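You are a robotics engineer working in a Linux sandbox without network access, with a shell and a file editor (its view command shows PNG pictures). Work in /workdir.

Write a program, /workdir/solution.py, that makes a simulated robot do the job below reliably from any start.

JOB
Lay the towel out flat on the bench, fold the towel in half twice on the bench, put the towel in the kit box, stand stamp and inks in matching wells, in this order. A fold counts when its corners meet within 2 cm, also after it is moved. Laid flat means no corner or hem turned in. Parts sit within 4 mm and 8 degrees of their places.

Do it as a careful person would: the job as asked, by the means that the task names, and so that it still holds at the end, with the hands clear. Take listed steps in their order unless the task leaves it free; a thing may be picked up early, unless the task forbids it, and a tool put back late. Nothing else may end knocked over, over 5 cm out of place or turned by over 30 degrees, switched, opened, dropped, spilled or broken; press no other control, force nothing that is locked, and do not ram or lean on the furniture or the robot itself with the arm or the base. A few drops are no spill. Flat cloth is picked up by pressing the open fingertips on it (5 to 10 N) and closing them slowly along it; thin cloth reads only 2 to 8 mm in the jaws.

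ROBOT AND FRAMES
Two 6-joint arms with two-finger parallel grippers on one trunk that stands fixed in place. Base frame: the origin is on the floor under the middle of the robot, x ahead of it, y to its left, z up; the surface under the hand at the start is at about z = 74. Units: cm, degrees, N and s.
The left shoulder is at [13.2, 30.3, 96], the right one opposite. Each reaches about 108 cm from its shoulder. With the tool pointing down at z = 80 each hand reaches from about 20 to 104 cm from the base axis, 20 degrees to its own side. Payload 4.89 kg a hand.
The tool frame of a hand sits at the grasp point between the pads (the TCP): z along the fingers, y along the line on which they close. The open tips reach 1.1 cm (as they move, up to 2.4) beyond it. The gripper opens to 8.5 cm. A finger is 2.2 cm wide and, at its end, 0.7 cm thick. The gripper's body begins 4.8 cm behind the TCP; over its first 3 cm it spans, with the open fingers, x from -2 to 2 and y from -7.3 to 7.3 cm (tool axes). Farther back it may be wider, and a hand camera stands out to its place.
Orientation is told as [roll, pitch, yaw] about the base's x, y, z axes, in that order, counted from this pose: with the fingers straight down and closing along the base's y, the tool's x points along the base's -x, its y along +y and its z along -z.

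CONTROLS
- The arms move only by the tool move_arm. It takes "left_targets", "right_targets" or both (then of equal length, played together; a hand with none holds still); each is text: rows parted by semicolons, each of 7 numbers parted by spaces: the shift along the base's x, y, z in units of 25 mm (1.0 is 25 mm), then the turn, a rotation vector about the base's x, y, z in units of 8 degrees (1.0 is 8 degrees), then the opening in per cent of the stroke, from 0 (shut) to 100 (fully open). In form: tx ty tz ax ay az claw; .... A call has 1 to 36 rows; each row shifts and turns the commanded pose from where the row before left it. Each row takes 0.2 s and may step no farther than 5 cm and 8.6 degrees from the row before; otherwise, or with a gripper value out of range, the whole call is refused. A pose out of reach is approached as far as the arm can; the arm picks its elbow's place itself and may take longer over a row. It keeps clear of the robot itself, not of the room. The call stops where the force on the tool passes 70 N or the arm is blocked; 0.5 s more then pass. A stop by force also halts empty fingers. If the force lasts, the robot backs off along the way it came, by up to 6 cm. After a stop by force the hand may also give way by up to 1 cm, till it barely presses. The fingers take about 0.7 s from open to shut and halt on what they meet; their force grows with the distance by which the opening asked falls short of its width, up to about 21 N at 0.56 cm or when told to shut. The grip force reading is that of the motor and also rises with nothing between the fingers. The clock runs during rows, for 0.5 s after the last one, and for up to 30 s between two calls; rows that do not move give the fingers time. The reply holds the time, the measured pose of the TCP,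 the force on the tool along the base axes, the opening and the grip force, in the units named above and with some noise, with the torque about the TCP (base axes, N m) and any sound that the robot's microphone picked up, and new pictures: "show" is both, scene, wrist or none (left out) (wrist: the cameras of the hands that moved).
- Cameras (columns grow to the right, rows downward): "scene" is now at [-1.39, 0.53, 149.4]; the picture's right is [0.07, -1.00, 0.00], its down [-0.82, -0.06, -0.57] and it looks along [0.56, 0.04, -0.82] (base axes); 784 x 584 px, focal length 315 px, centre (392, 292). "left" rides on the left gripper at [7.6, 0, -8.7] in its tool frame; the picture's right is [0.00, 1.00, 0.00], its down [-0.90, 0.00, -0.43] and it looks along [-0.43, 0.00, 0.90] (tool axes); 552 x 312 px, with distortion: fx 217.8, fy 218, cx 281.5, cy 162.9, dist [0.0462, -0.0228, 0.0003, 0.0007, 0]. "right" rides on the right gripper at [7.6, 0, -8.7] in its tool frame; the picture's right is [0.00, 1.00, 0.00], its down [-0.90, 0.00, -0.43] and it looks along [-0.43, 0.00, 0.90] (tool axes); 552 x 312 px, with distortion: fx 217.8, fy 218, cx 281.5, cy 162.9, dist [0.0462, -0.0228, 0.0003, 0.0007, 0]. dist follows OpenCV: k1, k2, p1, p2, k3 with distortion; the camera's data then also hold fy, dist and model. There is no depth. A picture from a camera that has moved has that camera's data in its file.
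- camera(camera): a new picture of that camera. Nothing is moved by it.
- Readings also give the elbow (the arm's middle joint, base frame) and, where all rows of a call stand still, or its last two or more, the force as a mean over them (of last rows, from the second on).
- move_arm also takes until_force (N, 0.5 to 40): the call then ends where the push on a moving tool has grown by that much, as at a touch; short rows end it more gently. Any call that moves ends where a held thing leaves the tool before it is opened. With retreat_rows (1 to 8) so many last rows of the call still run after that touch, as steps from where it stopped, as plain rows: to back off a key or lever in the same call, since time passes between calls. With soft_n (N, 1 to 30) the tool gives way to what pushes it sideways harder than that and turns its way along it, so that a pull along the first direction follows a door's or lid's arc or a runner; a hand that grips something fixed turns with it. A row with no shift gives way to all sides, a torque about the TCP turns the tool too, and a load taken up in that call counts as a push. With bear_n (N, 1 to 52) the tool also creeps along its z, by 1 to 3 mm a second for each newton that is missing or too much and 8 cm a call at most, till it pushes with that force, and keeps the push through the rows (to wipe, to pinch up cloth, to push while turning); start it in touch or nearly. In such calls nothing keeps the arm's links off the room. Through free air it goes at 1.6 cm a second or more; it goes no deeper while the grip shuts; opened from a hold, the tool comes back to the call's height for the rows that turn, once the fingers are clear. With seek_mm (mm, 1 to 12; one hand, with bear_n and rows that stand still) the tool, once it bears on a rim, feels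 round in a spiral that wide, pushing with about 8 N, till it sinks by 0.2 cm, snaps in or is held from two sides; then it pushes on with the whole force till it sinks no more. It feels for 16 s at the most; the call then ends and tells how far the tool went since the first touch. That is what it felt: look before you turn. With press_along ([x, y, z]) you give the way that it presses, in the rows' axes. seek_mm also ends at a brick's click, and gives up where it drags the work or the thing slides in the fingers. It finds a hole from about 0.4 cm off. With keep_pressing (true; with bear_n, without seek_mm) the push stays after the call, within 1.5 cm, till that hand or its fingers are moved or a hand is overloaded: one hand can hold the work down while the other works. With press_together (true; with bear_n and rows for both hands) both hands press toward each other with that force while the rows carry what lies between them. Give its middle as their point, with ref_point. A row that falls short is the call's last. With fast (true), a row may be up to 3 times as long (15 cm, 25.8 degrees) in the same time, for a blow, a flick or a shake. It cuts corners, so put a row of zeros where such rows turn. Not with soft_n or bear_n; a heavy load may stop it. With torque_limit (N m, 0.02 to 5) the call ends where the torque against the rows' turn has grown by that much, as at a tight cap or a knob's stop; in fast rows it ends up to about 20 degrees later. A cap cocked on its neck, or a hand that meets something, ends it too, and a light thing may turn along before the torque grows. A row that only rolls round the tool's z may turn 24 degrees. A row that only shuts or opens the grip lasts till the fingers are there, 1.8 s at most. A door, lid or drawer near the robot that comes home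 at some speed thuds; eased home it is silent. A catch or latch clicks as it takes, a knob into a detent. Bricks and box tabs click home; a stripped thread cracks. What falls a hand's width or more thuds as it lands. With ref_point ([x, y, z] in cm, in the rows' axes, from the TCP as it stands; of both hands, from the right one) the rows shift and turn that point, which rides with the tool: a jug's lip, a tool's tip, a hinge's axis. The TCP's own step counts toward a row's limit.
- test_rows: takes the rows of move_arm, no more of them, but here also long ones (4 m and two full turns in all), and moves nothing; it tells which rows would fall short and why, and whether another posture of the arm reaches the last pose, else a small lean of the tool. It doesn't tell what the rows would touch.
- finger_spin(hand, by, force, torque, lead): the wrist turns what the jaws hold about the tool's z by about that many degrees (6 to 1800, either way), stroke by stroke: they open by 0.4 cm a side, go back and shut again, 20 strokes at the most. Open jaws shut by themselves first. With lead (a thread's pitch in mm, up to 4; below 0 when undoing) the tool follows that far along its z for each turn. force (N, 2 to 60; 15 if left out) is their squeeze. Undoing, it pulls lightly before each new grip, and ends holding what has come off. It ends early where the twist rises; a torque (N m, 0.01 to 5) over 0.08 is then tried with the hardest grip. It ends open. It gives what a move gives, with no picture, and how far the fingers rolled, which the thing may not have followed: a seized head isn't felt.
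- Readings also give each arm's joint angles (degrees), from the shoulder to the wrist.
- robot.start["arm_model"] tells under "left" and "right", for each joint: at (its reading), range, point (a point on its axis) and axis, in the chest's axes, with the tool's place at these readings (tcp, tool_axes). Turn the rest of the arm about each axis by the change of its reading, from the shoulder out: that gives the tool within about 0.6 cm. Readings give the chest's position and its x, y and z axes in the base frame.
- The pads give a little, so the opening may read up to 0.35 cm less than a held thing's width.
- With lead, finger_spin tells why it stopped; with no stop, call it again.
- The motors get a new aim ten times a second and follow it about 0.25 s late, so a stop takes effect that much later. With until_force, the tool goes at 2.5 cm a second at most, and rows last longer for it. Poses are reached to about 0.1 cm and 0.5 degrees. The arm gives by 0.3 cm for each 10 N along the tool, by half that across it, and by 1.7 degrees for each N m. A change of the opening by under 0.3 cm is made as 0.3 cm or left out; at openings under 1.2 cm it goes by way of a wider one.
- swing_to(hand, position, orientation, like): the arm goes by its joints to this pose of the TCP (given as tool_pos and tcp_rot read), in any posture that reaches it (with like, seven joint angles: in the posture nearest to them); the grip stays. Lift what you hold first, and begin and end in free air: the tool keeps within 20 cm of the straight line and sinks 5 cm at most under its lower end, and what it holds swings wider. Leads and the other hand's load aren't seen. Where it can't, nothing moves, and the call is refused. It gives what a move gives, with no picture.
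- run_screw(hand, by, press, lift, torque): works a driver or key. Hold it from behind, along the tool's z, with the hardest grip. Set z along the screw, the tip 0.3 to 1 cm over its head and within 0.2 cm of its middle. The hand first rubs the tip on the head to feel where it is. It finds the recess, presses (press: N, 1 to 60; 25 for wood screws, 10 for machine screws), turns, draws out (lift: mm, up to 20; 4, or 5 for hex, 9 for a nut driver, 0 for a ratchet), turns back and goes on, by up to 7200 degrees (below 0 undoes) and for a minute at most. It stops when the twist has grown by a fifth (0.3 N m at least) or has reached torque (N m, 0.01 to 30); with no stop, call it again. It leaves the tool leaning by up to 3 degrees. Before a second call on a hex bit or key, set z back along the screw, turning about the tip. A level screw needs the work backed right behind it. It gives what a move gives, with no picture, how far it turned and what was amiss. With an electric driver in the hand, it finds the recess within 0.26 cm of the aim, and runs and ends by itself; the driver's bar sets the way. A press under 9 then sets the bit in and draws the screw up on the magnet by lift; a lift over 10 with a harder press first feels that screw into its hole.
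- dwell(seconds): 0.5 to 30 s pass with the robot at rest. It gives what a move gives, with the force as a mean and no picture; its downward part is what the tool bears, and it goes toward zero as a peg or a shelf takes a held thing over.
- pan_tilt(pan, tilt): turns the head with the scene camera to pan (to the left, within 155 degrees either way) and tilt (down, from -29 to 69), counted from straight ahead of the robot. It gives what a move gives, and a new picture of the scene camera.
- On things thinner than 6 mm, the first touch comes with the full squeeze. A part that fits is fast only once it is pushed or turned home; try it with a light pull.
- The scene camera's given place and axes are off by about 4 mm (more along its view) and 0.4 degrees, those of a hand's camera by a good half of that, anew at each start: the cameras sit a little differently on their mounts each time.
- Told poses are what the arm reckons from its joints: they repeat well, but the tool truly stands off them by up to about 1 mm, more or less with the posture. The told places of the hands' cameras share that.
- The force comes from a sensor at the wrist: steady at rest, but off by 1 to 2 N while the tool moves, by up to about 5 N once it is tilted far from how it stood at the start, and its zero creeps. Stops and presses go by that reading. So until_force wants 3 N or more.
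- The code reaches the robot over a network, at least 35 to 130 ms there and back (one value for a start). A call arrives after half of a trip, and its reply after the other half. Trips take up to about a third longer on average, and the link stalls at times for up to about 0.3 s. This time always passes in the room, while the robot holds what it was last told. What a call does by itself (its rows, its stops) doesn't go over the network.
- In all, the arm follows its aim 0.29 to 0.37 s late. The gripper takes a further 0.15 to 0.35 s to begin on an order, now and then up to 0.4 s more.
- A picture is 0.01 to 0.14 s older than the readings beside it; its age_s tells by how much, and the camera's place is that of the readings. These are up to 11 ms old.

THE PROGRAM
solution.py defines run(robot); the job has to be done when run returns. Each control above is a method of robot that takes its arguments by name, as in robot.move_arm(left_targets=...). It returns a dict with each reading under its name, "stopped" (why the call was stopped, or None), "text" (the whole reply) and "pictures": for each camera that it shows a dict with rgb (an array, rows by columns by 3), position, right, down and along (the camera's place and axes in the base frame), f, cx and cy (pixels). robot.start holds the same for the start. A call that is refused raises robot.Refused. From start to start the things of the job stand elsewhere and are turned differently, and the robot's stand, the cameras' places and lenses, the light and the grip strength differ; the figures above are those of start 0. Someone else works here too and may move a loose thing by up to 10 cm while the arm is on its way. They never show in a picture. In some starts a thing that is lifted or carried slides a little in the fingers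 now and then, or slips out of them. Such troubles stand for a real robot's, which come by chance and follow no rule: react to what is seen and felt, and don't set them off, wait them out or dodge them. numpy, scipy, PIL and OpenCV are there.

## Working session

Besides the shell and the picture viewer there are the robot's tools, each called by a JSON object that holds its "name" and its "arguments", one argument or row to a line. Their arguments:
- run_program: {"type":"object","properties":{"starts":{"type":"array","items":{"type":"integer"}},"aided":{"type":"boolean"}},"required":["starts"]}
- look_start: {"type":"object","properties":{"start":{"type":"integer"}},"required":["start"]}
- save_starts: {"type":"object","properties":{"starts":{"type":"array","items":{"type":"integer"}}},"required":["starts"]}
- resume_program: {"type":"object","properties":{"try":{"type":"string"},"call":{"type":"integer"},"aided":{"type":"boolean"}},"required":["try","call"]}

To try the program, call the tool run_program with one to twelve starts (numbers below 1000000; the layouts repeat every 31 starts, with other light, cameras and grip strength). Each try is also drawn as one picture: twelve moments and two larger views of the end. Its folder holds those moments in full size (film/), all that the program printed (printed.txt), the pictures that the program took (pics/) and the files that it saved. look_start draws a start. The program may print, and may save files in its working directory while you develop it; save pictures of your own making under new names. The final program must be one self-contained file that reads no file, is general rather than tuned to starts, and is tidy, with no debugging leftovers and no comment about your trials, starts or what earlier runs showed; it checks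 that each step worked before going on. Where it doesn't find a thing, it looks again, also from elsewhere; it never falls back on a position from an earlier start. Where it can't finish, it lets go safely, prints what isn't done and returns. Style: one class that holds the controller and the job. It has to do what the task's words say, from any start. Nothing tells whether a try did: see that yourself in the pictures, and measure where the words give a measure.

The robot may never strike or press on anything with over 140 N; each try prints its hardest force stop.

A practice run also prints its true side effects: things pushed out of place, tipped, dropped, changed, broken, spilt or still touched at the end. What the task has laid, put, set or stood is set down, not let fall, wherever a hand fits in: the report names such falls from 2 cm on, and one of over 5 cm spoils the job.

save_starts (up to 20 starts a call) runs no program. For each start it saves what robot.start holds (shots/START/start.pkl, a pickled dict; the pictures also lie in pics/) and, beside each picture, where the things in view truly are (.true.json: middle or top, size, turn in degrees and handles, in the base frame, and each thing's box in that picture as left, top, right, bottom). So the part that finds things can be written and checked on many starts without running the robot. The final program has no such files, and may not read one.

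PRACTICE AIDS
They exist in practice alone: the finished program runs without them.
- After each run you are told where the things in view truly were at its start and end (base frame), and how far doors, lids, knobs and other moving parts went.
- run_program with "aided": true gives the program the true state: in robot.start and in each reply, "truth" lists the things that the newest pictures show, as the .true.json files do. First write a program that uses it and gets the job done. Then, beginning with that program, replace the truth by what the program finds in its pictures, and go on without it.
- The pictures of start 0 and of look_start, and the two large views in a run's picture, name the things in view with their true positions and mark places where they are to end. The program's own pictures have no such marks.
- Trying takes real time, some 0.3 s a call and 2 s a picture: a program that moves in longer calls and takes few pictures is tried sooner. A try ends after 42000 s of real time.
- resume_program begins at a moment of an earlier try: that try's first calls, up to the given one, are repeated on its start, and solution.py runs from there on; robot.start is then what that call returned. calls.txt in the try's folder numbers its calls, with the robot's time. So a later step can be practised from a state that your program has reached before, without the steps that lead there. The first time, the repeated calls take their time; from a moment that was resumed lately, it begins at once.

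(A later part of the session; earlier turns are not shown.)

View /workdir/tmp/a.png

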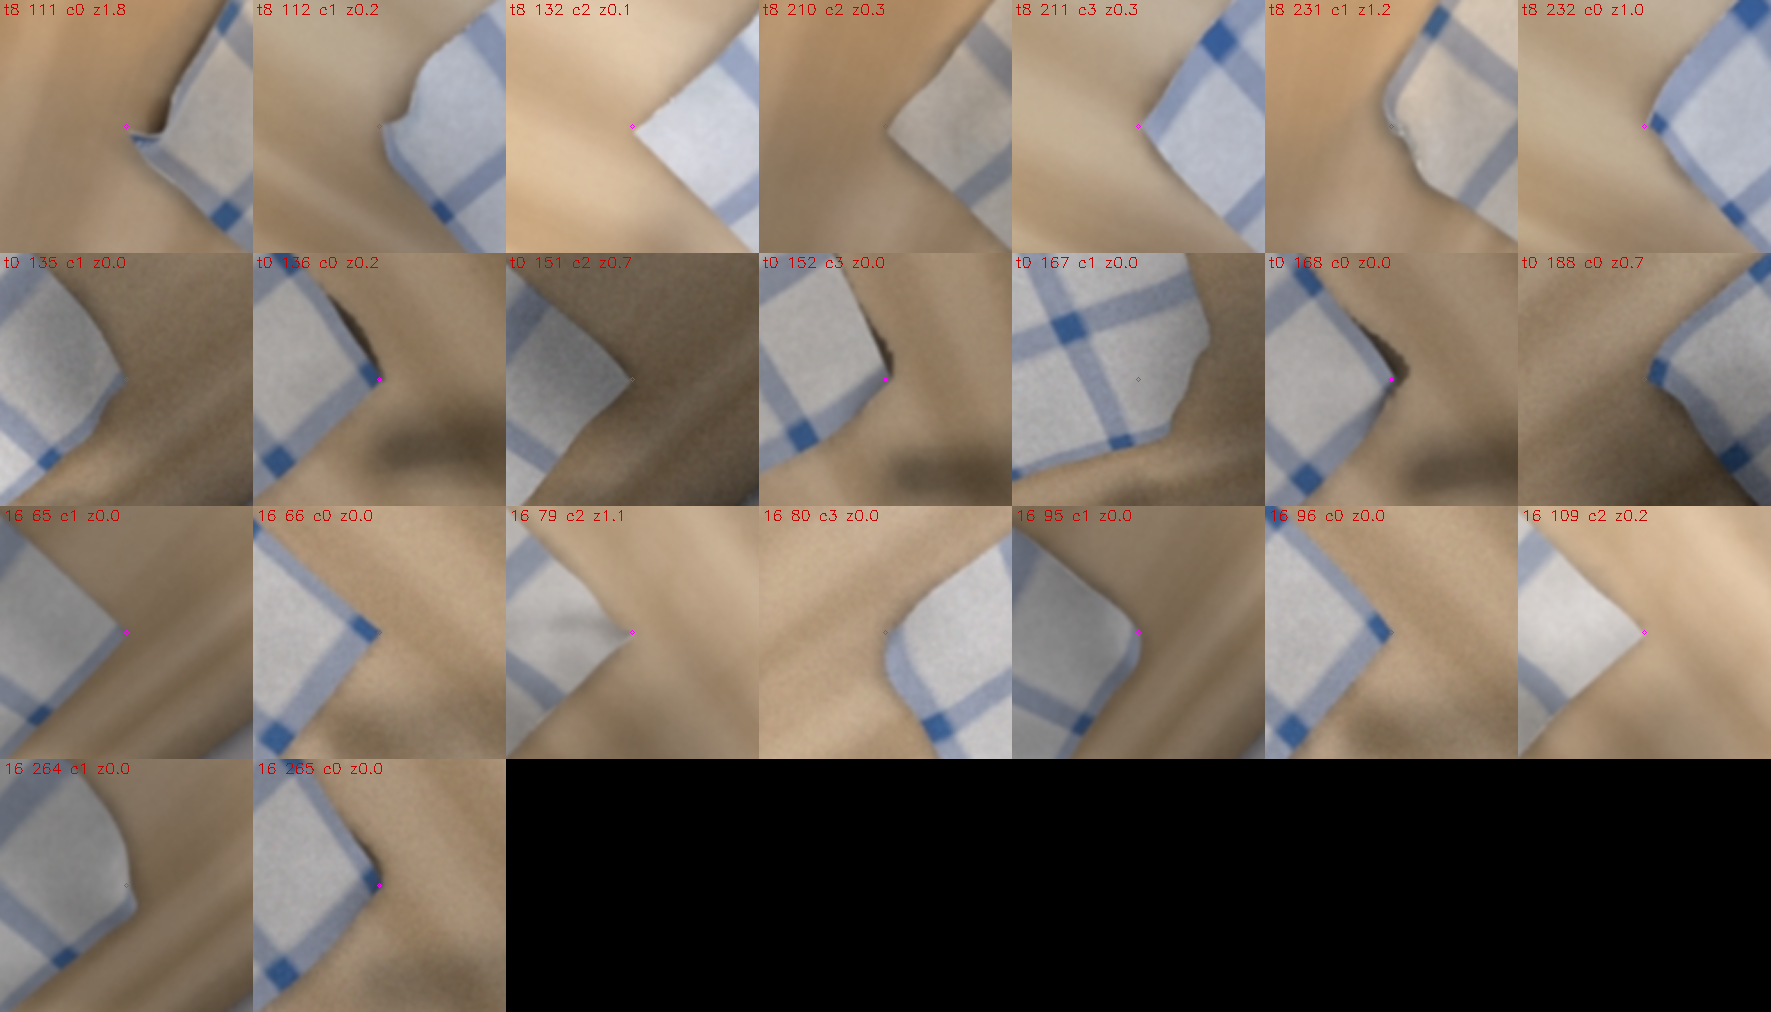

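```bash
cd /workdir && cat >> dev/harness.py <<'E'
def resumed(f):
    """for resume_program: finds the earlier try by its start state and restores the job's memory"""
    def run(robot):
        import zlib,base64
        saved=pickle.loads(zlib.decompress(base64.b64decode(SAVED)))
        key=min(saved,key=lambda k:abs(saved[k][0]['time']-robot.start['time'])*0.05+np.linalg.norm(np.subtract(saved[k][0]['left_tool_pos'],robot.start['left_tool_pos']))+np.linalg.norm(np.subtract(saved[k][0]['right_tool_pos'],robot.start['right_tool_pos'])))
        st,ctx=saved[key]
        robot.start.setdefault('arm_model',st['arm_model'])
        for k,v in st.items(): robot.start.setdefault(k,v)
        j=Dev(robot); vars(j).update(ctx); j.key=key; log('>> resumed',key)
        j.bench.grid=j.grid(ROOM,0.5,BENCH_Z); j.bench.inside=np.float32(j.bench.inside); j.bench.clear=np.float32(j.bench.clear)
        for h in HANDS:
            if j.width(h)<1: j.opening[h]=0.0
        try: f(j)
        except Exception: log(traceback.format_exc()); print('EXC',traceback.format_exc()[-120:])
    return run
E
cat > dev/save.py <<'E'
# usage: save.py run:call ...  -> dev/saved.py
import sys,pickle,glob,zlib,base64,numpy as np
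sys.path.insert(0,'dev'); from t5 import recs
out={}
for a in sys.argv[1:]:
    run,n=a.split(':'); n=int(n)
    st=[r for r in recs('runs/'+run) if r[0]==n][0][2]
    fs=sorted(glob.glob(f'runs/{run}/ctx*.pkl')); f=([f for f in fs if int(f[-7:-4])<=n] or fs[:1])[-1]
    c=pickle.load(open(f,'rb')); b=c['bench']; b.grid=None; b.inside=np.float16(np.round(b.inside*8)/8); b.clear=np.float16(np.round(b.clear*8)/8)
    out[a]=(st,c)
open('dev/saved.py','w').write('SAVED=%r\n'%base64.b64encode(zlib.compress(pickle.dumps(out),9)))
E
python3 dev/save.py 013_start0:149 013_start8:109 013_start17:65; ls -la dev/saved.py; sed -n '1,4p;148,151p' runs/013_start0/calls.txt | cut -c1-150
cat > dev/w5.py <<'E'
@resumed
def run(j):
    def K(tag):
        j.call('camera',camera='scene'); t=j.truth['towel']; k=np.array(t['own_corners'])
        log('>>',tag,k[:,2]-74.1,np.linalg.norm(np.roll(k,-1,0)[:,:2]-k[:,:2],axis=1),t['top_z'],t['lies_open'],k[:,:2].mean(0)); return k
    j.call('pan_tilt',pan=5.0,tilt=45.0)
    k=K('start'); j.call('dwell',seconds=15); k=K('waited')
    order=np.argsort(k[:,0])
    for n,i in enumerate(order):
        c=k[i,:2]; out=j.unit(j.unit(c-k[i-1,:2])+j.unit(c-k[(i+1)%4,:2])); hand='left' if c[1]>k[:,1].mean() else 'right'
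        yaw=min((j.heading(out)+90,j.heading(out)-90),key=lambda y:abs(j.posture(hand,j.at(c,75,y)).twist))
        for z in (0.45,0.25,0.12):
            j.travel({hand:j.at(c-6*out,76,yaw)},opening=0.0,over=78)
            j.move({hand:[j.at(c-6*out,74+z,yaw),j.at(c+3*out,74+z,yaw),j.at(c+3*out,80,yaw)]},step=0.7)
            K(f'wiped c{i} z{z}')
        j.travel({hand:j.at(c+8*out,92,yaw)})
    j.find_towel(j.site.centre)
E
dev/build.sh dev/harness.py dev/saved.py dev/w5.py
```

```text
-rw-r--r-- 1 agent agent 186398 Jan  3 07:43 dev/saved.py
1 0.1 s camera
2 0.3 s camera
3 0.4 s camera
4 3.4 s move_arm
148 356.2 s move_arm
149 356.4 s camera
150 360.0 s move_arm
151 360.1 s camera
```

{"name": "resume_program", "arguments": {
  "try": "013_start0",
  "call": 149,
  "aided": true
}}

```text
start 0: the program ran to its end; ended at 491 s after 50 calls; force stops 0; side effects: none; picture: runs/014_start0/film.png
truly, at the start (base frame, cm): towel middle [58.6, 82.1, 76.2], its own corners [[53.9, 94.4, 74.1], [63.9, 83.2, 74.1], [48.6, 74.0, 74.4], [61.6, 92.4, 74.1]], 18% lying open; bench top [67.3, 15.5, 74.0], turned -90.0 degrees; kit box top [43.8, 23.8, 74.5], turned -90.0 degrees; dot stamp middle [47.8, -0.6, 77.6], turned -175.0 degrees; red ink pot middle [54.4, -0.1, 76.9], turned -85.0 degrees; yellow ink pot middle [41.2, -1.1, 76.9], turned -85.0 degrees; green ink pot middle [34.6, -1.6, 76.9], turned -85.0 degrees; blue ink pot middle [60.9, 0.5, 76.9], turned -85.0 degrees; ink tray middle [47.8, -0.6, 74.5], turned -85.0 degrees; kit box middle [43.8, 20.5, 75.8], turned -90.0 degrees
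truly, at the end (base frame, cm): towel middle [77.1, 2.8, 74.2], its own corners [[61.0, -21.3, 74.9], [60.2, 22.1, 76.0], [92.3, 27.7, 74.8], [95.3, -19.4, 74.1]], 95% lying open; bench top [67.3, 15.5, 74.0], turned -90.0 degrees; kit box top [43.8, 23.8, 74.5], turned -90.0 degrees; dot stamp middle [47.8, -0.6, 77.6], turned -175.0 degrees; red ink pot middle [54.4, -0.1, 76.9], turned -85.0 degrees; yellow ink pot middle [41.2, -1.1, 76.9], turned -85.0 degrees; green ink pot middle [34.6, -1.6, 76.9], turned -85.0 degrees; blue ink pot middle [60.9, 0.5, 76.9], turned -85.0 degrees
```

```bash
cd /workdir; ls runs | tail -2; grep '>>' runs/014*/log.txt; tail -5 runs/014*/log.txt | cut -c1-200
```

```text
013_start8
014_start0
>> resumed 013_start0:149
>> start [1.4 1.9 0.7 0. ] [43.1 32.8 46.6 33.5] 76.0 1.0 [83.9  1.4]
>> waited [1.4 1.9 0.7 0. ] [43.1 32.8 46.6 33.5] 76.0 1.0 [83.9  1.4]
>> wiped c0 z0.45 [1.2 1.9 0.7 0. ] [44.2 32.8 46.6 34.1] 76.0 1.0 [83.8  1.1]
>> wiped c0 z0.25 [0.9 1.9 0.8 0. ] [44.7 32.6 46.2 34.4] 76.0 0.99 [83.4  0.7]
>> wiped c0 z0.12 [0.8 1.9 0.8 0. ] [44.6 32.5 46.  34.4] 76.0 0.99 [80.2 -3.5]
>> wiped c1 z0.45 [0.8 1.9 0.8 0. ] [44.6 32.5 46.  34.4] 76.0 0.99 [80.2 -3.5]
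>> wiped c1 z0.25 [0.8 1.9 0.8 0. ] [44.7 32.6 46.  34.4] 76.0 0.99 [80.2 -3.4]
>> wiped c1 z0.12 [0.8 1.9 0.7 0. ] [43.4 32.6 46.8 34.3] 76.0 0.95 [77.2  2.4]
>> wiped c2 z0.45 [0.8 1.9 0.7 0. ] [43.4 32.6 46.8 34.3] 76.0 0.95 [77.2  2.4]
>> wiped c2 z0.25 [0.8 1.9 0.7 0. ] [43.4 32.6 46.8 34.3] 76.0 0.95 [77.2  2.4]
>> wiped c2 z0.12 [0.8 1.9 0.7 0. ] [43.4 32.6 46.8 34.3] 76.0 0.95 [77.2  2.4]
>> wiped c3 z0.45 [0.8 1.9 0.7 0. ] [43.4 32.6 46.9 34.3] 76.0 0.95 [77.2  2.3]
>> wiped c3 z0.25 [0.8 1.9 0.7 0. ] [43.4 32.6 46.9 34.3] 76.0 0.95 [77.2  2.3]
>> wiped c3 z0.12 [0.8 1.9 0.7 0. ] [43.4 32.6 47.2 34.4] 76.0 0.95 [77.2  2.3]
>> SEEN 50 area 93 true 0.95 [47.  32.5 47.8 33.3] [1.5 0.2 0.5 0.5] 2.5
47 t488 r154 find_towel/look_at/travel  l[65.9,-11.2,114.2,-90.4,4.4,-3.9] F[-0.3,-0.5,0.1] w8.51 
48 t488 r155 find_towel/look_at left 
49 t491 r157 find_towel/look_at/travel  l[68.1,18.7,114.4,-89.7,0.2,-0.4] F[-1.1,0.3,0.7] w8.51 
50 t491 r158 find_towel/look_at left 
>> SEEN 50 area 93 true 0.95 [47.  32.5 47.8 33.3] [1.5 0.2 0.5 0.5] 2.5
```

```bash
cd /workdir && sed -n '/^14 /,/^24 /p' runs/014_start0/log.txt | cut -c1-150; cat > tmp/x.py <<'E'
import sys; sys.path.insert(0,'dev')
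from vis import *
S=replay('runs/014_start0'); ims=[]
for s in S[1:9:2]+S[-1:]:
    K=np.array(s.T['towel']['own_corners']); j=s.j; p=s.p
    for i in (0,1):
        u,v=j.project(p,K[i])
        im=cv2.getRectSubPix(np.clip(p.rgb,0,255).astype(np.uint8),(60,60),(float(u),float(v)))
        im=cv2.resize(im,None,fx=4,fy=4,interpolation=cv2.INTER_CUBIC)[:,:,::-1].copy(); cv2.putText(im,f'{s.n} c{i}',(3,14),0,.5,(0,0,200)); ims.append(im)
mont(ims[::2]+ims[1::2],'tmp/a.png',5)
E
rm -f tmp/a.png; python3 tmp/x.py
```

```text
14 t399 r53 travel  r[61.2,-26.4,92.0,-45.7,0.0,0.0] F[-0.8,-0.2,-0.7] w0.0 
15 t404 r56 travel  l[72.2,18.1,76.1,47.2,0.2,-0.1] F[-1.3,0.2,0.6] w0.0 
16 t410 r63   l[65.5,24.3,79.9,47.2,0.1,0.0] F[-0.9,-0.2,0.7] w0.0 
17 t410 r64  scene 
>> wiped c1 z0.45 [0.8 1.9 0.8 0. ] [44.6 32.5 46.  34.4] 76.0 0.99 [80.2 -3.5]
18 t412 r65 travel  l[72.2,18.1,76.0,47.2,-0.1,0.1] F[-1.2,0.4,0.8] w0.0 
19 t418 r76   l[65.6,24.3,80.0,47.2,-0.1,0.1] F[-1.0,-0.2,0.8] w0.0 
20 t418 r77  scene 
>> wiped c1 z0.25 [0.8 1.9 0.8 0. ] [44.7 32.6 46.  34.4] 76.0 0.99 [80.2 -3.4]
21 t420 r79 travel  l[72.2,18.1,76.0,47.7,-0.2,0.2] F[-1.5,0.5,0.6] w0.0 
22 t426 r94   l[65.6,24.2,80.0,47.3,0.2,-0.2] F[-0.9,-0.2,0.6] w0.0 
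23 t426 r94  scene 
>> wiped c1 z0.12 [0.8 1.9 0.7 0. ] [43.4 32.6 46.8 34.3] 76.0 0.95 [77.2  2.4]
24 t428 r96 travel  l[62.0,27.6,92.0,47.3,-0.1,0.2] F[-1.1,0.3,0.0] w0.0 
```

View /workdir/tmp/a.png

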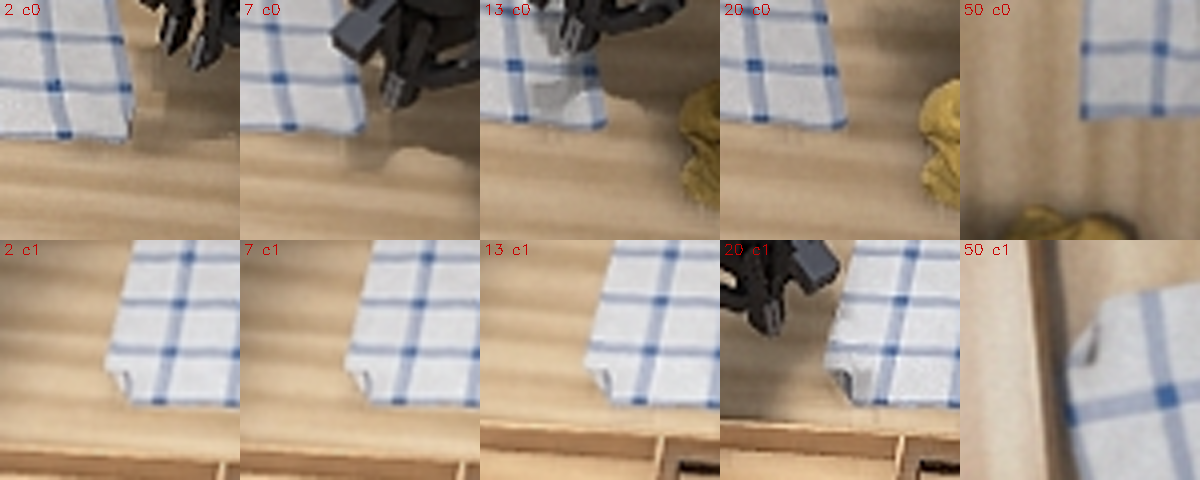

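```bash
cd /workdir && python3 - <<'E'
import re
def sub(f,a,b):
    s=open(f).read(); assert s.count(a)==1,(f,a,s.count(a)); open(f,'w').write(s.replace(a,b))
open('dev/ed.py','w').write('''def sub(f,a,b):
    f='/workdir/src/'+f if '/' not in f else f
    s=open(f).read(); assert s.count(a)==1,(f,a,s.count(a)); open(f,'w').write(s.replace(a,b))
def method(f,name,new):
    import re
    f='/workdir/src/'+f; s=open(f).read()
    m=re.search(r'(    @staticmethod\\n)?    def '+name+r'\\(.*?\\n(?=\\n    (def |@|# ---)|\\n*\\Z)',s,re.S); assert m,name
    rest=s[m.end():]
    open(f,'w').write(s[:m.start()]+(new.strip('\\n')+'\\n'+rest if new else rest[1:]))
''')
import sys; sys.path.insert(0,'dev'); from ed import *
sub('00_head.py','47.3, 35.4','47.3, 34.4')
sub('00_head.py',"CHECK, STRIPE = 5.91, 1.0       # pitch and width of the towel's woven stripes\n",'')
sub('00_head.py','WRIST_RANGE = 168.0\n','WRIST_RANGE = 168.0\nMAX_LEAN = 42.0\n')
method('10_arm.py','leaned','''
    def leaned(self, hand, pose, way=None):
        """The pose, leaning just as far as the arm needs (outward unless told), else drawn in."""
        if self.reachable(hand, pose):
            return pose
        outward = self.unit(pose[:2] - self.arms[hand].base[:2])
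        way = outward if way is None else way
        along = pose[4:6] @ way
        room = max(np.sqrt(max(along ** 2 + MAX_LEAN ** 2 - pose[4:6] @ pose[4:6], 0)) - along, 0)

        def eased(amount):
            inward, lean = -max(amount - room, 0) * outward, min(amount, room) * way
            return pose + [*inward, 0, 0, *lean]

        low, high = 0.0, room + 30
        for _ in range(9):
            middle = (low + high) / 2
            low, high = (low, middle) if self.reachable(hand, eased(middle)) else (middle, high)
        return eased(high)
''')
sub('40_towel_see.py','''        cloth, weights = np.zeros(inside.shape), np.zeros(inside.shape)
''','''        cloth, weights, weave = 0.0, 0.0, 0.0
''')
sub('40_towel_see.py','''            weights += weight
''','''            weights += weight
            weave += weight * self.weave_of(layers, cell)
''')
sub('40_towel_see.py','''                               centre=grid.points[mask][:, :2].mean(axis=0))
''','''                               centre=grid.points[mask][:, :2].mean(axis=0), grid=grid,
                               weave=ndimage.gaussian_filter(weave, 1.5 / cell))

    def weave_of(self, layers, cell):
        """Which way the stripes run, as complex numbers whose phase is four times their angle."""
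        slope = np.dstack(np.gradient(cv2.GaussianBlur(layers[..., 2], (0, 0), 0.25 / cell))) @ [1, 1j]
        within = cv2.erode(np.uint8(layers[..., 0] > 0.5), self.disc(round(0.9 / cell)))
        return within * abs(slope) ** 2 * np.exp(4j * np.angle(slope))

    def runs_with_weave(self, shape, start, end):
        """Near 1 if the stripes beside a line follow it all the way, as by an uncovered hem."""
        inward = self.leftward(self.unit(end - start))
        inward *= np.sign(inward @ (shape.centre - start))
        weave = self.read(shape.grid, shape.weave, np.linspace(start, end, 24)[3:-3] + 2 * inward)
        return float(np.cos(np.angle(weave) - 4 * np.radians(self.heading(end - start))).mean())
''')
sub('40_towel_see.py','np.dstack([cloth, wood]))})','np.dstack([cloth, wood, warmth]))})')
sub('40_towel_see.py','in two layers: all that is not wood, and all that surely is.','in three layers: what is not wood, what surely is, and warmth.')
sub('50_towel_hold.py','self.width(hand) > 0.1]','self.width(hand) > 0.06]')
E
dev/build.sh; cat > dev/t7.py <<'E'
import sys; sys.path.insert(0,'dev')
from vis import *
from itertools import combinations
def shapes(run):
    S={s.n:s for s in replay(run)}; cur=[]
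    for l in open(run+'/log.txt'):
        if l[0].isdigit() and 'look_at' in l and 'travel' not in l: cur.append(int(l.split()[0]))
        if l.startswith('>> SEEN'):
            s=S[cur[-1]]; j=s.j; fs=sorted(glob.glob(run+'/ctx*.pkl')); f=[f for f in fs if int(f[-7:-4])<=s.n][-1]
            vars(j).update(pickle.load(open(f,'rb')))
            sh=j.silhouette([S[n].p for n in cur],j.towel_near,55,0.15); cur=[]
            yield s,j,sh
if __name__=='__main__':
  out=[]
  for run in sys.argv[2:]:
    for s,j,sh in shapes(run):
        k=4; sh.weave=np.complex64(sh.weave[::k,::k]*1e9); sh.grid.cell*=k; sh.grid.points=None
        out.append((run,s.n,s.r[2],{k:v for k,v in vars(j).items() if k in('box','site')},sh,s.T['towel']))
  pickle.dump(out,open(sys.argv[1],'wb'))
E
time python3 dev/t7.py tmp/sh13.pkl runs/013_start{1,8,0,3,16,17}
cat > tmp/x.py <<'E'
import sys; sys.path.insert(0,'dev')
from vis import *; import core
from types import SimpleNamespace
from itertools import combinations
D=pickle.load(open('tmp/sh13.pkl','rb'))
j=core.KitJob(SimpleNamespace(start=D[0][2]))
for l in (30,36,42,48,54):
    b=j.body('right',j.at((95,18),74,-135,l*j.unit([89,60])),3)[:40]; print(l,round((b[:,2]-b[:,3]).min(),1),end='; ')
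print()
for k,(run,n,st,ctx,sh,T) in enumerate(D):
    if not 0.25<T['lies_open']<0.75: continue
    K=np.array(T['own_corners']); tips=j.tips_of(sh); o=[]
    for a,b in combinations(tips,2):
        sp=j.gap(a.point,b.point)
        if sp<37.4 or a.blunt+b.blunt>2.5: continue
        lab=''.join(str(np.linalg.norm(K[:,:2]-t.point,axis=1).argmin()) if np.linalg.norm(K[:,:2]-t.point,axis=1).min()<3.5 else 'x' for t in(a,b))
        be=(sh.outline-a.point)@j.leftward(j.unit(b.point-a.point))
        o.append(f'{lab}:{sp:.0f} b{a.blunt:.1f},{b.blunt:.1f} y{min(be.max(),-be.min()):.0f} w{j.runs_with_weave(sh,a.point,b.point):.1f}')
    print(run[-2:],n,T['lies_open'],'->',D[min(k+1,len(D)-1)][5]['lies_open'],' | '.join(o))
E
python3 tmp/x.py
```

```text
30 86.4; 36 83.8; 42 81.1; 48 78.2; 54 75.3; 
t1 23 0.36 -> 0.9 02:56 b0.0,0.0 y5 w0.6 | x2:53 b1.2,0.0 y3 w0.5 | 23:43 b0.0,0.0 y2 w0.7
t8 25 0.32 -> 0.55 20:53 b0.0,0.0 y7 w-0.1 | x0:49 b1.9,0.0 y7 w0.2 | x0:45 b1.9,0.0 y5 w0.3 | 0x:41 b0.0,2.1 y2 w-0.0 | 0x:47 b0.0,2.1 y4 w0.1
t8 46 0.55 -> 0.49 10:45 b0.0,0.0 y11 w0.1 | 32:42 b0.2,0.0 y11 w-0.4 | 02:51 b0.0,0.0 y0 w0.2
t8 67 0.49 -> 0.9 10:46 b0.8,0.0 y3 w0.2 | 20:54 b0.0,0.0 y0 w0.3 | 2x:50 b0.0,1.9 y7 w0.0
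t8 144 0.32 -> 0.58 02:48 b0.0,0.0 y7 w-0.2 | x2:46 b0.9,0.0 y4 w-0.4 | 2x:40 b0.0,1.7 y4 w0.5
t8 165 0.58 -> 0.95 01:42 b0.0,0.7 y10 w-0.1 | 01:44 b0.0,1.8 y12 w-0.2 | 02:58 b0.0,0.0 y2 w0.7 | 32:45 b0.3,0.0 y7 w0.8 | 10:40 b0.7,0.9 y11 w-0.4 | 20:55 b0.0,0.9 y1 w0.5
t8 264 0.54 -> 0.56 x2:53 b0.0,0.0 y11 w0.2 | x2:48 b1.8,0.0 y10 w-0.4
t8 285 0.56 -> 0.54 01:45 b0.0,0.8 y5 w0.4 | 01:47 b0.0,1.8 y7 w-0.0 | 02:56 b0.0,0.0 y6 w0.1 | 32:44 b1.1,0.0 y15 w-0.3 | 1x:45 b0.8,1.0 y9 w0.3 | 2x:52 b0.0,1.0 y0 w0.2
t8 306 0.54 -> 0.75 x2:52 b0.0,0.0 y3 w0.3 | xx:46 b0.0,1.8 y5 w-0.5 | x1:45 b0.0,0.7 y2 w-0.2 | 20:47 b0.0,1.1 y9 w0.4
t0 27 0.41 -> 0.55 x2:47 b1.7,0.0 y4 w0.5 | x2:52 b0.0,0.0 y5 w0.5 | xx:45 b0.0,2.1 y3 w0.1 | 02:52 b0.2,0.0 y7 w0.3 | 0x:46 b0.2,2.1 y4 w0.1 | x2:49 b1.5,0.0 y8 w-0.0
t0 47 0.55 -> 0.56 x1:42 b0.0,0.0 y9 w0.0 | x2:56 b0.0,0.0 y3 w0.6 | 01:39 b0.1,0.0 y7 w-0.0 | 02:55 b0.1,0.0 y7 w0.4 | 32:44 b0.5,0.0 y10 w0.6
t0 67 0.56 -> 0.16 01:45 b0.0,0.2 y7 w-0.0 | 02:58 b0.0,0.0 y4 w0.4 | 32:45 b0.5,0.0 y13 w0.4 | 1x:43 b0.2,1.9 y10 w-0.2 | 2x:52 b0.0,1.9 y0 w0.4
t0 96 0.39 -> 0.58 0x:43 b0.0,0.8 y9 w-0.1 | 02:44 b0.0,0.0 y14 w0.2 | xx:39 b1.0,0.8 y7 w0.2 | x2:41 b1.0,0.0 y11 w0.0
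t0 117 0.58 -> 0.97 01:39 b0.0,2.0 y11 w-0.4 | 01:43 b0.0,1.2 y13 w-0.3 | 02:58 b0.0,0.0 y2 w0.8 | 32:44 b0.4,0.0 y5 w0.6
t0 200 0.39 -> 0.79 xx:44 b0.0,1.9 y11 w0.2 | x0:52 b0.0,0.0 y8 w-0.2 | 20:50 b1.6,0.0 y11 w-0.1 | 10:42 b1.3,0.0 y3 w-0.1 | 10:40 b0.9,0.0 y3 w-0.0
t3 23 0.43 -> 0.81 20:56 b0.0,0.0 y8 w-0.2 | 10:43 b0.3,0.0 y3 w0.1 | 0x:54 b0.0,0.7 y5 w0.1
t3 107 0.3 -> 0.45 13:43 b1.1,0.3 y6 w0.1 | 1x:44 b1.1,0.8 y7 w-0.4 | x3:41 b0.2,0.3 y2 w-0.2 | xx:42 b0.2,0.8 y5 w-0.5
t3 122 0.45 -> 0.67 x1:50 b0.5,0.7 y11 w0.2 | x1:51 b0.5,1.3 y9 w-0.0 | xx:50 b0.5,0.7 y6 w-0.1 | x1:45 b1.1,0.7 y2 w-0.1 | x1:47 b1.1,1.3 y4 w-0.3 | xx:47 b1.1,0.7 y9 w-0.2
t3 143 0.67 -> 0.67 xx:54 b0.0,0.0 y11 w-0.1 | xx:51 b0.0,0.0 y0 w-0.2 | xx:51 b2.1,0.0 y7 w-0.3 | xx:52 b2.1,0.0 y7 w-0.1 | xx:39 b2.2,0.0 y1 w0.1 | xx:48 b2.2,0.0 y20 w0.3 | xx:38 b0.0,1.8 y24 w0.4
t3 149 0.67 -> 0.67 x2:49 b1.5,0.3 y8 w-0.4 | x1:50 b1.5,0.2 y5 w0.4 | x2:44 b2.1,0.3 y4 w-0.9 | x1:49 b2.1,0.2 y13 w0.5 | x1:47 b2.2,0.2 y17 w0.7 | x1:45 b2.2,0.2 y22 w0.7 | 2x:51 b0.3,0.0 y11 w-0.1 | 1x:48 b0.2,0.0 y0 w0.3
t3 156 0.67 -> 0.3 x2:50 b0.4,0.0 y10 w-0.2 | x1:48 b0.4,0.2 y0 w0.3 | x2:39 b2.4,0.0 y2 w-0.8
t3 168 0.3 -> 0.55 0x:48 b0.0,1.7 y8 w0.5 | 02:51 b0.0,0.0 y5 w0.5 | xx:44 b0.4,1.7 y3 w0.1 | x2:47 b0.4,0.0 y3 w0.2 | x2:38 b2.1,0.0 y2 w0.1 | 23:43 b0.0,1.6 y5 w0.6
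t3 186 0.55 -> 0.34 01:44 b0.0,0.9 y4 w0.4 | 01:46 b0.0,1.8 y6 w-0.7 | 02:56 b0.0,0.0 y2 w0.8 | x2:43 b1.5,0.0 y16 w0.1 | 32:39 b2.2,0.0 y13 w-0.3
t3 198 0.34 -> 0.54 0x:38 b0.0,2.2 y6 w0.1 | 02:54 b0.0,0.0 y9 w0.0 | 2x:40 b0.0,2.0 y6 w-0.1
t3 216 0.54 -> 0.56 01:43 b0.0,1.3 y6 w0.5 | 0x:47 b0.0,1.8 y9 w-0.7 | 0x:52 b0.0,2.3 y6 w0.6 | 02:53 b0.0,0.0 y0 w0.5 | x2:42 b1.8,0.0 y14 w-0.1 | 32:40 b1.3,0.0 y12 w-0.2
t3 234 0.56 -> 0.45 0x:40 b0.0,2.3 y7 w-0.2 | 01:44 b0.0,0.8 y8 w-0.1 | 01:46 b0.0,1.9 y10 w-0.7 | 02:56 b0.0,0.0 y2 w0.4 | x2:44 b1.7,0.0 y12 w-0.1 | 32:42 b0.9,0.0 y10 w-0.1
t3 251 0.45 -> 0.45 32:46 b0.7,0.0 y2 w-0.1 | x2:51 b2.4,0.0 y13 w0.1 | x2:53 b2.2,0.0 y7 w0.4 | 02:56 b0.0,0.0 y0 w0.5
t3 269 0.45 -> 0.14 32:44 b0.2,0.0 y1 w-0.2 | 32:45 b1.7,0.0 y3 w-0.2 | 02:54 b0.0,0.0 y1 w0.5
16 31 0.47 -> 0.56 32:45 b0.1,0.0 y5 w-0.2 | 02:56 b0.0,0.0 y6 w0.8 | 0x:50 b0.0,2.2 y9 w0.3 | x2:53 b1.0,0.0 y4 w0.7
16 47 0.56 -> 0.97 32:44 b0.1,0.0 y2 w-0.4 | x2:52 b2.5,0.0 y10 w0.4 | 02:56 b0.0,0.0 y4 w0.3 | 0x:40 b0.0,2.5 y16 w0.0 | x2:51 b1.5,0.0 y1 w0.4
16 123 0.4 -> 0.59 xx:39 b0.0,2.0 y10 w-0.8 | x2:45 b0.0,0.0 y2 w-0.0 | xx:38 b0.5,2.0 y10 w-0.6 | x2:45 b0.5,0.0 y4 w0.1 | x2:51 b1.8,0.0 y11 w0.5 | 0x:44 b0.0,2.0 y1 w-0.2 | 02:53 b0.0,0.0 y4 w0.2 | 0x:43 b0.0,2.2 y13 w0.2 | 2x:40 b0.0,1.1 y3 w0.0
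16 141 0.59 -> 0.54 01:46 b0.0,0.4 y12 w0.2 | 02:59 b0.0,0.0 y2 w0.3 | 32:47 b0.7,0.0 y9 w-0.1
16 157 0.54 -> 0.54 32:44 b0.9,0.0 y5 w-0.9 | x2:47 b1.8,0.0 y6 w-0.2 | x2:53 b2.1,0.0 y7 w-0.1 | 02:55 b0.0,0.0 y3 w0.3 | 0x:48 b0.0,2.2 y12 w0.4
16 166 0.54 -> 0.92 32:45 b0.8,0.0 y4 w-0.9 | 32:44 b0.8,0.0 y2 w-0.4 | x2:47 b2.0,0.0 y6 w-0.3 | x2:46 b2.0,0.0 y5 w-0.3 | x2:53 b2.3,0.0 y7 w-0.2 | x2:53 b2.3,0.0 y7 w-0.2 | 02:56 b0.0,0.0 y3 w0.2 | 02:57 b0.0,0.0 y4 w0.2 | 0x:49 b0.0,2.3 y12 w0.4
16 278 0.3 -> 0.19 xx:39 b1.6,0.2 y0 w-0.1 | x3:44 b1.6,0.0 y9 w-0.1 | xx:41 b0.2,1.4 y11 w0.0 | x1:43 b0.2,0.0 y0 w0.1 | 3x:43 b0.0,1.4 y1 w0.3 | 31:47 b0.0,0.0 y10 w0.1
17 23 0.31 -> 0.55 20:51 b0.0,0.0 y5 w-0.2 | x0:44 b1.2,0.0 y6 w0.0 | 0x:41 b0.0,2.3 y2 w-0.3 | 0x:46 b0.0,1.9 y3 w-0.2
17 44 0.55 -> 0.92 10:47 b1.4,0.0 y14 w0.2 | 10:44 b1.3,0.0 y12 w0.0 | 32:45 b0.3,0.0 y13 w-0.3 | 02:52 b0.0,0.0 y1 w0.0
17 133 0.45 -> 0.63 20:53 b0.0,0.0 y11 w0.3 | x0:47 b0.5,0.0 y3 w0.3 | 0x:39 b0.0,2.3 y10 w-0.1
17 152 0.63 -> 0.84 x0:47 b2.1,0.0 y3 w0.8 | x0:45 b2.1,0.0 y1 w0.6 | 20:54 b0.6,0.0 y7 w0.5 | 20:52 b0.6,0.0 y7 w0.3 | x0:53 b1.7,0.0 y11 w0.5 | x0:52 b1.7,0.0 y10 w0.3 | x0:44 b1.4,0.0 y4 w-0.8 | x0:45 b1.4,0.0 y5 w-0.7 | 10:40 b1.2,0.0 y1 w0.5 | 10:41 b1.2,0.0 y3 w-0.3 | 0x:45 b0.0,1.8 y3 w0.8 | 0x:43 b0.0,1.8 y0 w0.6
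17 243 0.42 -> 0.57 x0:46 b1.8,0.0 y5 w0.1 | 20:53 b0.8,0.0 y9 w0.3 | x0:54 b0.0,0.0 y5 w0.2 | xx:37 b0.0,1.9 y8 w0.4
17 264 0.57 -> 0.72 23:46 b0.0,0.8 y4 w-0.5 | 2x:55 b0.0,2.0 y6 w0.2 | 20:56 b0.0,0.0 y4 w0.5 | x0:44 b1.9,0.0 y19 w0.3 | 10:40 b2.1,0.0 y16 w0.2 | 3x:46 b0.8,0.2 y7 w-0.7 | xx:51 b2.0,0.2 y6 w0.1 | 0x:52 b0.0,0.2 y0 w0.3
17 286 0.72 -> 0.56 xx:47 b0.2,0.0 y23 w0.3
17 309 0.56 -> 0.56 xx:47 b0.8,0.7 y4 w0.5 | x3:45 b0.8,0.0 y1 w0.4 | xx:49 b1.5,0.7 y11 w0.6 | x3:48 b1.5,0.0 y10 w0.2 | 2x:43 b0.0,0.7 y2 w0.0 | 23:45 b0.0,0.0 y5 w-0.9
17 329 0.56 -> 0.56 
real	0m53.035s
user	0m51.844s
sys	0m1.803s
```

```bash
cd /workdir && python3 - <<'E'
import sys; sys.path.insert(0,'dev'); from ed import *
F='50_towel_hold.py'
method(F,'plan_grip','''
    def plan_grip(self, hand, tip, ends=lambda out: 0.0, bite=BITE):
        """The best way for a hand to pinch a tip, or None.

        One finger stands on the cloth and the other sweeps the tip toward it.  `ends` tells, for
        a closing direction, how far the hand will have to turn while it holds the cloth.
        """
        plans, now = [], self.pose(hand)[3]
        for swing in (0, 15, -15, 30, -30, 42, -42):
            out = self.toward(self.heading(tip.out) + swing)
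            across = self.leftward(out)
            middle = tip.point - 1.2 * (tip.out @ across) * across - (bite - 0.8) / 2 * out
            for pose in self.stances(hand, middle, out, 2.0, bite + 0.8):
                twist = self.posture(hand, pose).twist
                if max(abs(twist), abs(twist + ends(out))) < WRIST_RANGE:
                    cost = (abs(swing) / 30 + (np.hypot(*pose[4:6]) / 30) ** 2
                            + abs(twist + ends(out)) / 600 + abs(pose[3] - now) / 900)
                    plans.append(SimpleNamespace(pose=pose, out=out, opening=bite + 0.8, cost=cost,
                                                 tip=tip, turn=ends(out)))
            if plans and min(plan.cost for plan in plans) < 0.6:
                break
        return min(plans, key=lambda plan: plan.cost, default=None)

    def stances(self, hand, middle, out, roll, opening):
        """The poses that set both fingertips on the bench round a point, one further `out`."""
        across = self.leftward(out)
        across *= np.sign(across @ (middle - self.arms[hand].base[:2]))
        for yaw in self.heading(out) + np.array([-90, 90]):
            for lean in (0, *range(8, 38, 2)):
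                heel = min(lean / 12, 1.0) * across
                pose = self.at(middle + heel, BENCH_Z, yaw, lean * across - roll * out)
                if self.posture(hand, self.shifted(pose, z=BENCH_Z + 2)).spare > 1.2:
                    if self.headroom(pose, opening) > 0.5:
                        yield self.unwound(hand, pose)
                    break
''')
sub(F,'''            as_hem = max(TOWEL_LONG - 2 - span, 3 * (span - TOWEL_LONG - 1), 0) / 4 + max(beyond - 3, 0) / 6
            as_diagonal = 1.5 + max(TOWEL_DIAGONAL - 5 - span, 0) / 4
''','''            halved = shape.area > 0.5 * TOWEL_LONG * TOWEL_SHORT
            as_hem = (max(TOWEL_LONG - 4 - span, 3 * (span - TOWEL_LONG - 0.5), 0) / 4
                      + max(beyond - 3, 0) / (14 if halved else 6)
                      + 0.5 - 0.7 * self.runs_with_weave(shape, first.point, second.point))
            as_diagonal = 1.5 + 2 * halved + max(TOWEL_DIAGONAL - 7 - span, 0) / 4
''')
sub(F,"as_diagonal) + first.blunt + second.blunt","as_diagonal) + first.blunt + second.blunt")
sub(F,'''    def holding(self):''','''    def iron(self, tips, roll=0.0, rows=8, dwell=8, beyond=0.0):
        """Pin the cloth inside each corner with one finger and stroke the corner out with the other."""
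        poses = {}
        for hand, tip in tips.items():
            stances = [pose for pose in self.stances(hand, tip.point - tip.depth / 2 * tip.out, tip.out, roll, tip.depth)
                       if abs(self.posture(hand, pose).twist) < WRIST_RANGE]
            if stances:
                pose = min(stances, key=lambda pose: abs(pose[3] - self.pose(hand)[3]))
                poses[hand] = self.shifted(pose, -tip.depth / 2 * tip.out)
        if not poses:
            return
        self.travel({hand: self.shifted(pose, z=BENCH_Z + 2.5) for hand, pose in poses.items()},
                    over=BENCH_Z + 9, opening=0.0)
        strokes = {}
        for hand, pose in poses.items():
            self.move({hand: [self.shifted(pose, z=BENCH_Z - 1.2)]}, step=0.4, ease=1, until_force=3)
            self.opening[hand] = tips[hand].depth - 0.7 + beyond
            claw = 100 * self.opening[hand] / STROKE
            slide = tips[hand].out * self.opening[hand] / 2 / rows / 2.5
            strokes[hand] = ([[*slide, 0, 0, 0, 0, claw * (row + 1) / rows] for row in range(rows)]
                             + [[0.004 * (-1) ** row, 0, 0, 0, 0, 0, claw] for row in range(dwell)])
        self.send(strokes, bear_n=4)
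        self.move({hand: [self.shifted(self.pose(hand), z=BENCH_Z + 9)] for hand in poses})

    def holding(self):''')
open('src/60_fold.py','w').write('''    # ------------------------------------------------------------------ folding

    def corners_of(self, shape):
        """The corners of the rectangle round an outline, as tips by side ("near", "far") and hand."""
        box = self.box_round(shape)
        corners = {"near": {}, "far": {}}
        first = np.argmax((box.corners - shape.centre) @ (self.site.ahead / TOWEL_SHORT + self.site.left / TOWEL_LONG))
        for rank, (side, hand) in enumerate((("far", "left"), ("near", "left"), ("near", "right"), ("far", "right"))):
            before, point, after = box.corners[(first + rank + np.arange(-1, 2)) % 4]
            missing = box.missing[(first + rank) % 4]
            corners[side][hand] = SimpleNamespace(
                point=point, out=self.unit(self.unit(point - before) + self.unit(point - after)),
                missing=missing, depth=np.clip(2 * missing + 2, 4.5, 8))
        return corners

    def fold_lengthwise(self, shape):
        """Bring the far corners over onto the near ones."""
        corners = self.corners_of(shape)
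        views = self.close_up(self.plan_pair(shape, corners["far"]))
        grips = self.plan_pair(shape, {hand: self.same_tip(views[hand], corners["far"][hand]) for hand in HANDS})
        self.take(grips)
        paths, outs = {}, {hand: corners["near"][hand].out for hand in HANDS}
        for hand, grip in grips.items():
            start = self.shifted(self.pose(hand), z=BENCH_Z + 1.0)
            last = self.laying_pose(hand, corners["near"][hand].point - 2.5 * outs[hand], BENCH_Z + 1.2,
                                    grip.pose[3] + grip.turn, outs[hand])
            paths[hand] = [(1 - part) * start + part * last + [0, 0, rise, 0, 0, 0]
                           for part, rise in ((0.12, 4.5), (0.42, 11), (0.58, 11), (0.88, 4.5), (1, 0))]
        self.carry(paths, step=2.0, ease=3)
        self.release(outs)

''')
E
cat > dev/w6.py <<'E'
@guarded
def run(j):
    def K(tag):
        j.call('camera',camera='scene'); t=j.truth['towel']; k=np.array(t['own_corners'])
        log('>>',tag,j.n,'near','01' if k[:2,0].mean()<k[2:,0].mean() else '23',k[:,2]-74.1,np.linalg.norm(np.roll(k,-1,0)[:,:2]-k[:,:2],axis=1),t['top_z'],t['lies_open']); return k
    j.survey(); v=int(j.robot.start['pictures']['left']['f']*10)%3; log('>> site',j.site.centre,j.site.angle,'variant',v)
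    kw=[dict(),dict(roll=-2.0,rows=16),dict(dwell=1,beyond=1.3)][v]
    def iron(shape):
        if j.box_round(shape) is None: return shape
        for side,tips in j.corners_of(shape).items():
            for t in tips.values(): t.depth=min(t.depth,7.5)
            if side=='near' or max(t.missing for t in tips.values())>0.6: j.iron(tips,**kw); K('ironed '+side)
        return j.find_towel(shape.centre)
    good=0
    for _ in range(9):
        shape=j.find_towel(j.towel_near); j.towel_near=shape.centre
        if shape.area>0.86*1627:
            K('open'); shape=iron(shape); good+=1
            if good>=2 and shape.area>0.95*1627: break
            grips=j.plan_pair(shape,j.corners_of(shape)['far'])
            if not all(grips.values()): grips=j.plan_pair(shape,j.corners_of(shape)['near']); log('>> far unreachable')
        else: tips=j.tips_of(shape); grips=j.best_pair(shape,tips)
        try:
            j.spread(shape,grips) if grips else j.draw_out(shape,tips)
            j.towel_near=j.site.centre
        except RuntimeError: j.put_down()
    else: return
    log('>> flat?',j.lies_flat(shape))
    j.fold_lengthwise(shape); K('folded')
    shape=j.find_towel(j.towel_near)
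    j.iron(j.corners_of(shape)['near'],**kw); K('ironed')
    j.find_towel(j.towel_near)
E
sed -i 's/r.area\/16.74/r.area\/16.27/' dev/harness.py; dev/build.sh dev/harness.py dev/w6.py
```

```text
(no output)
```

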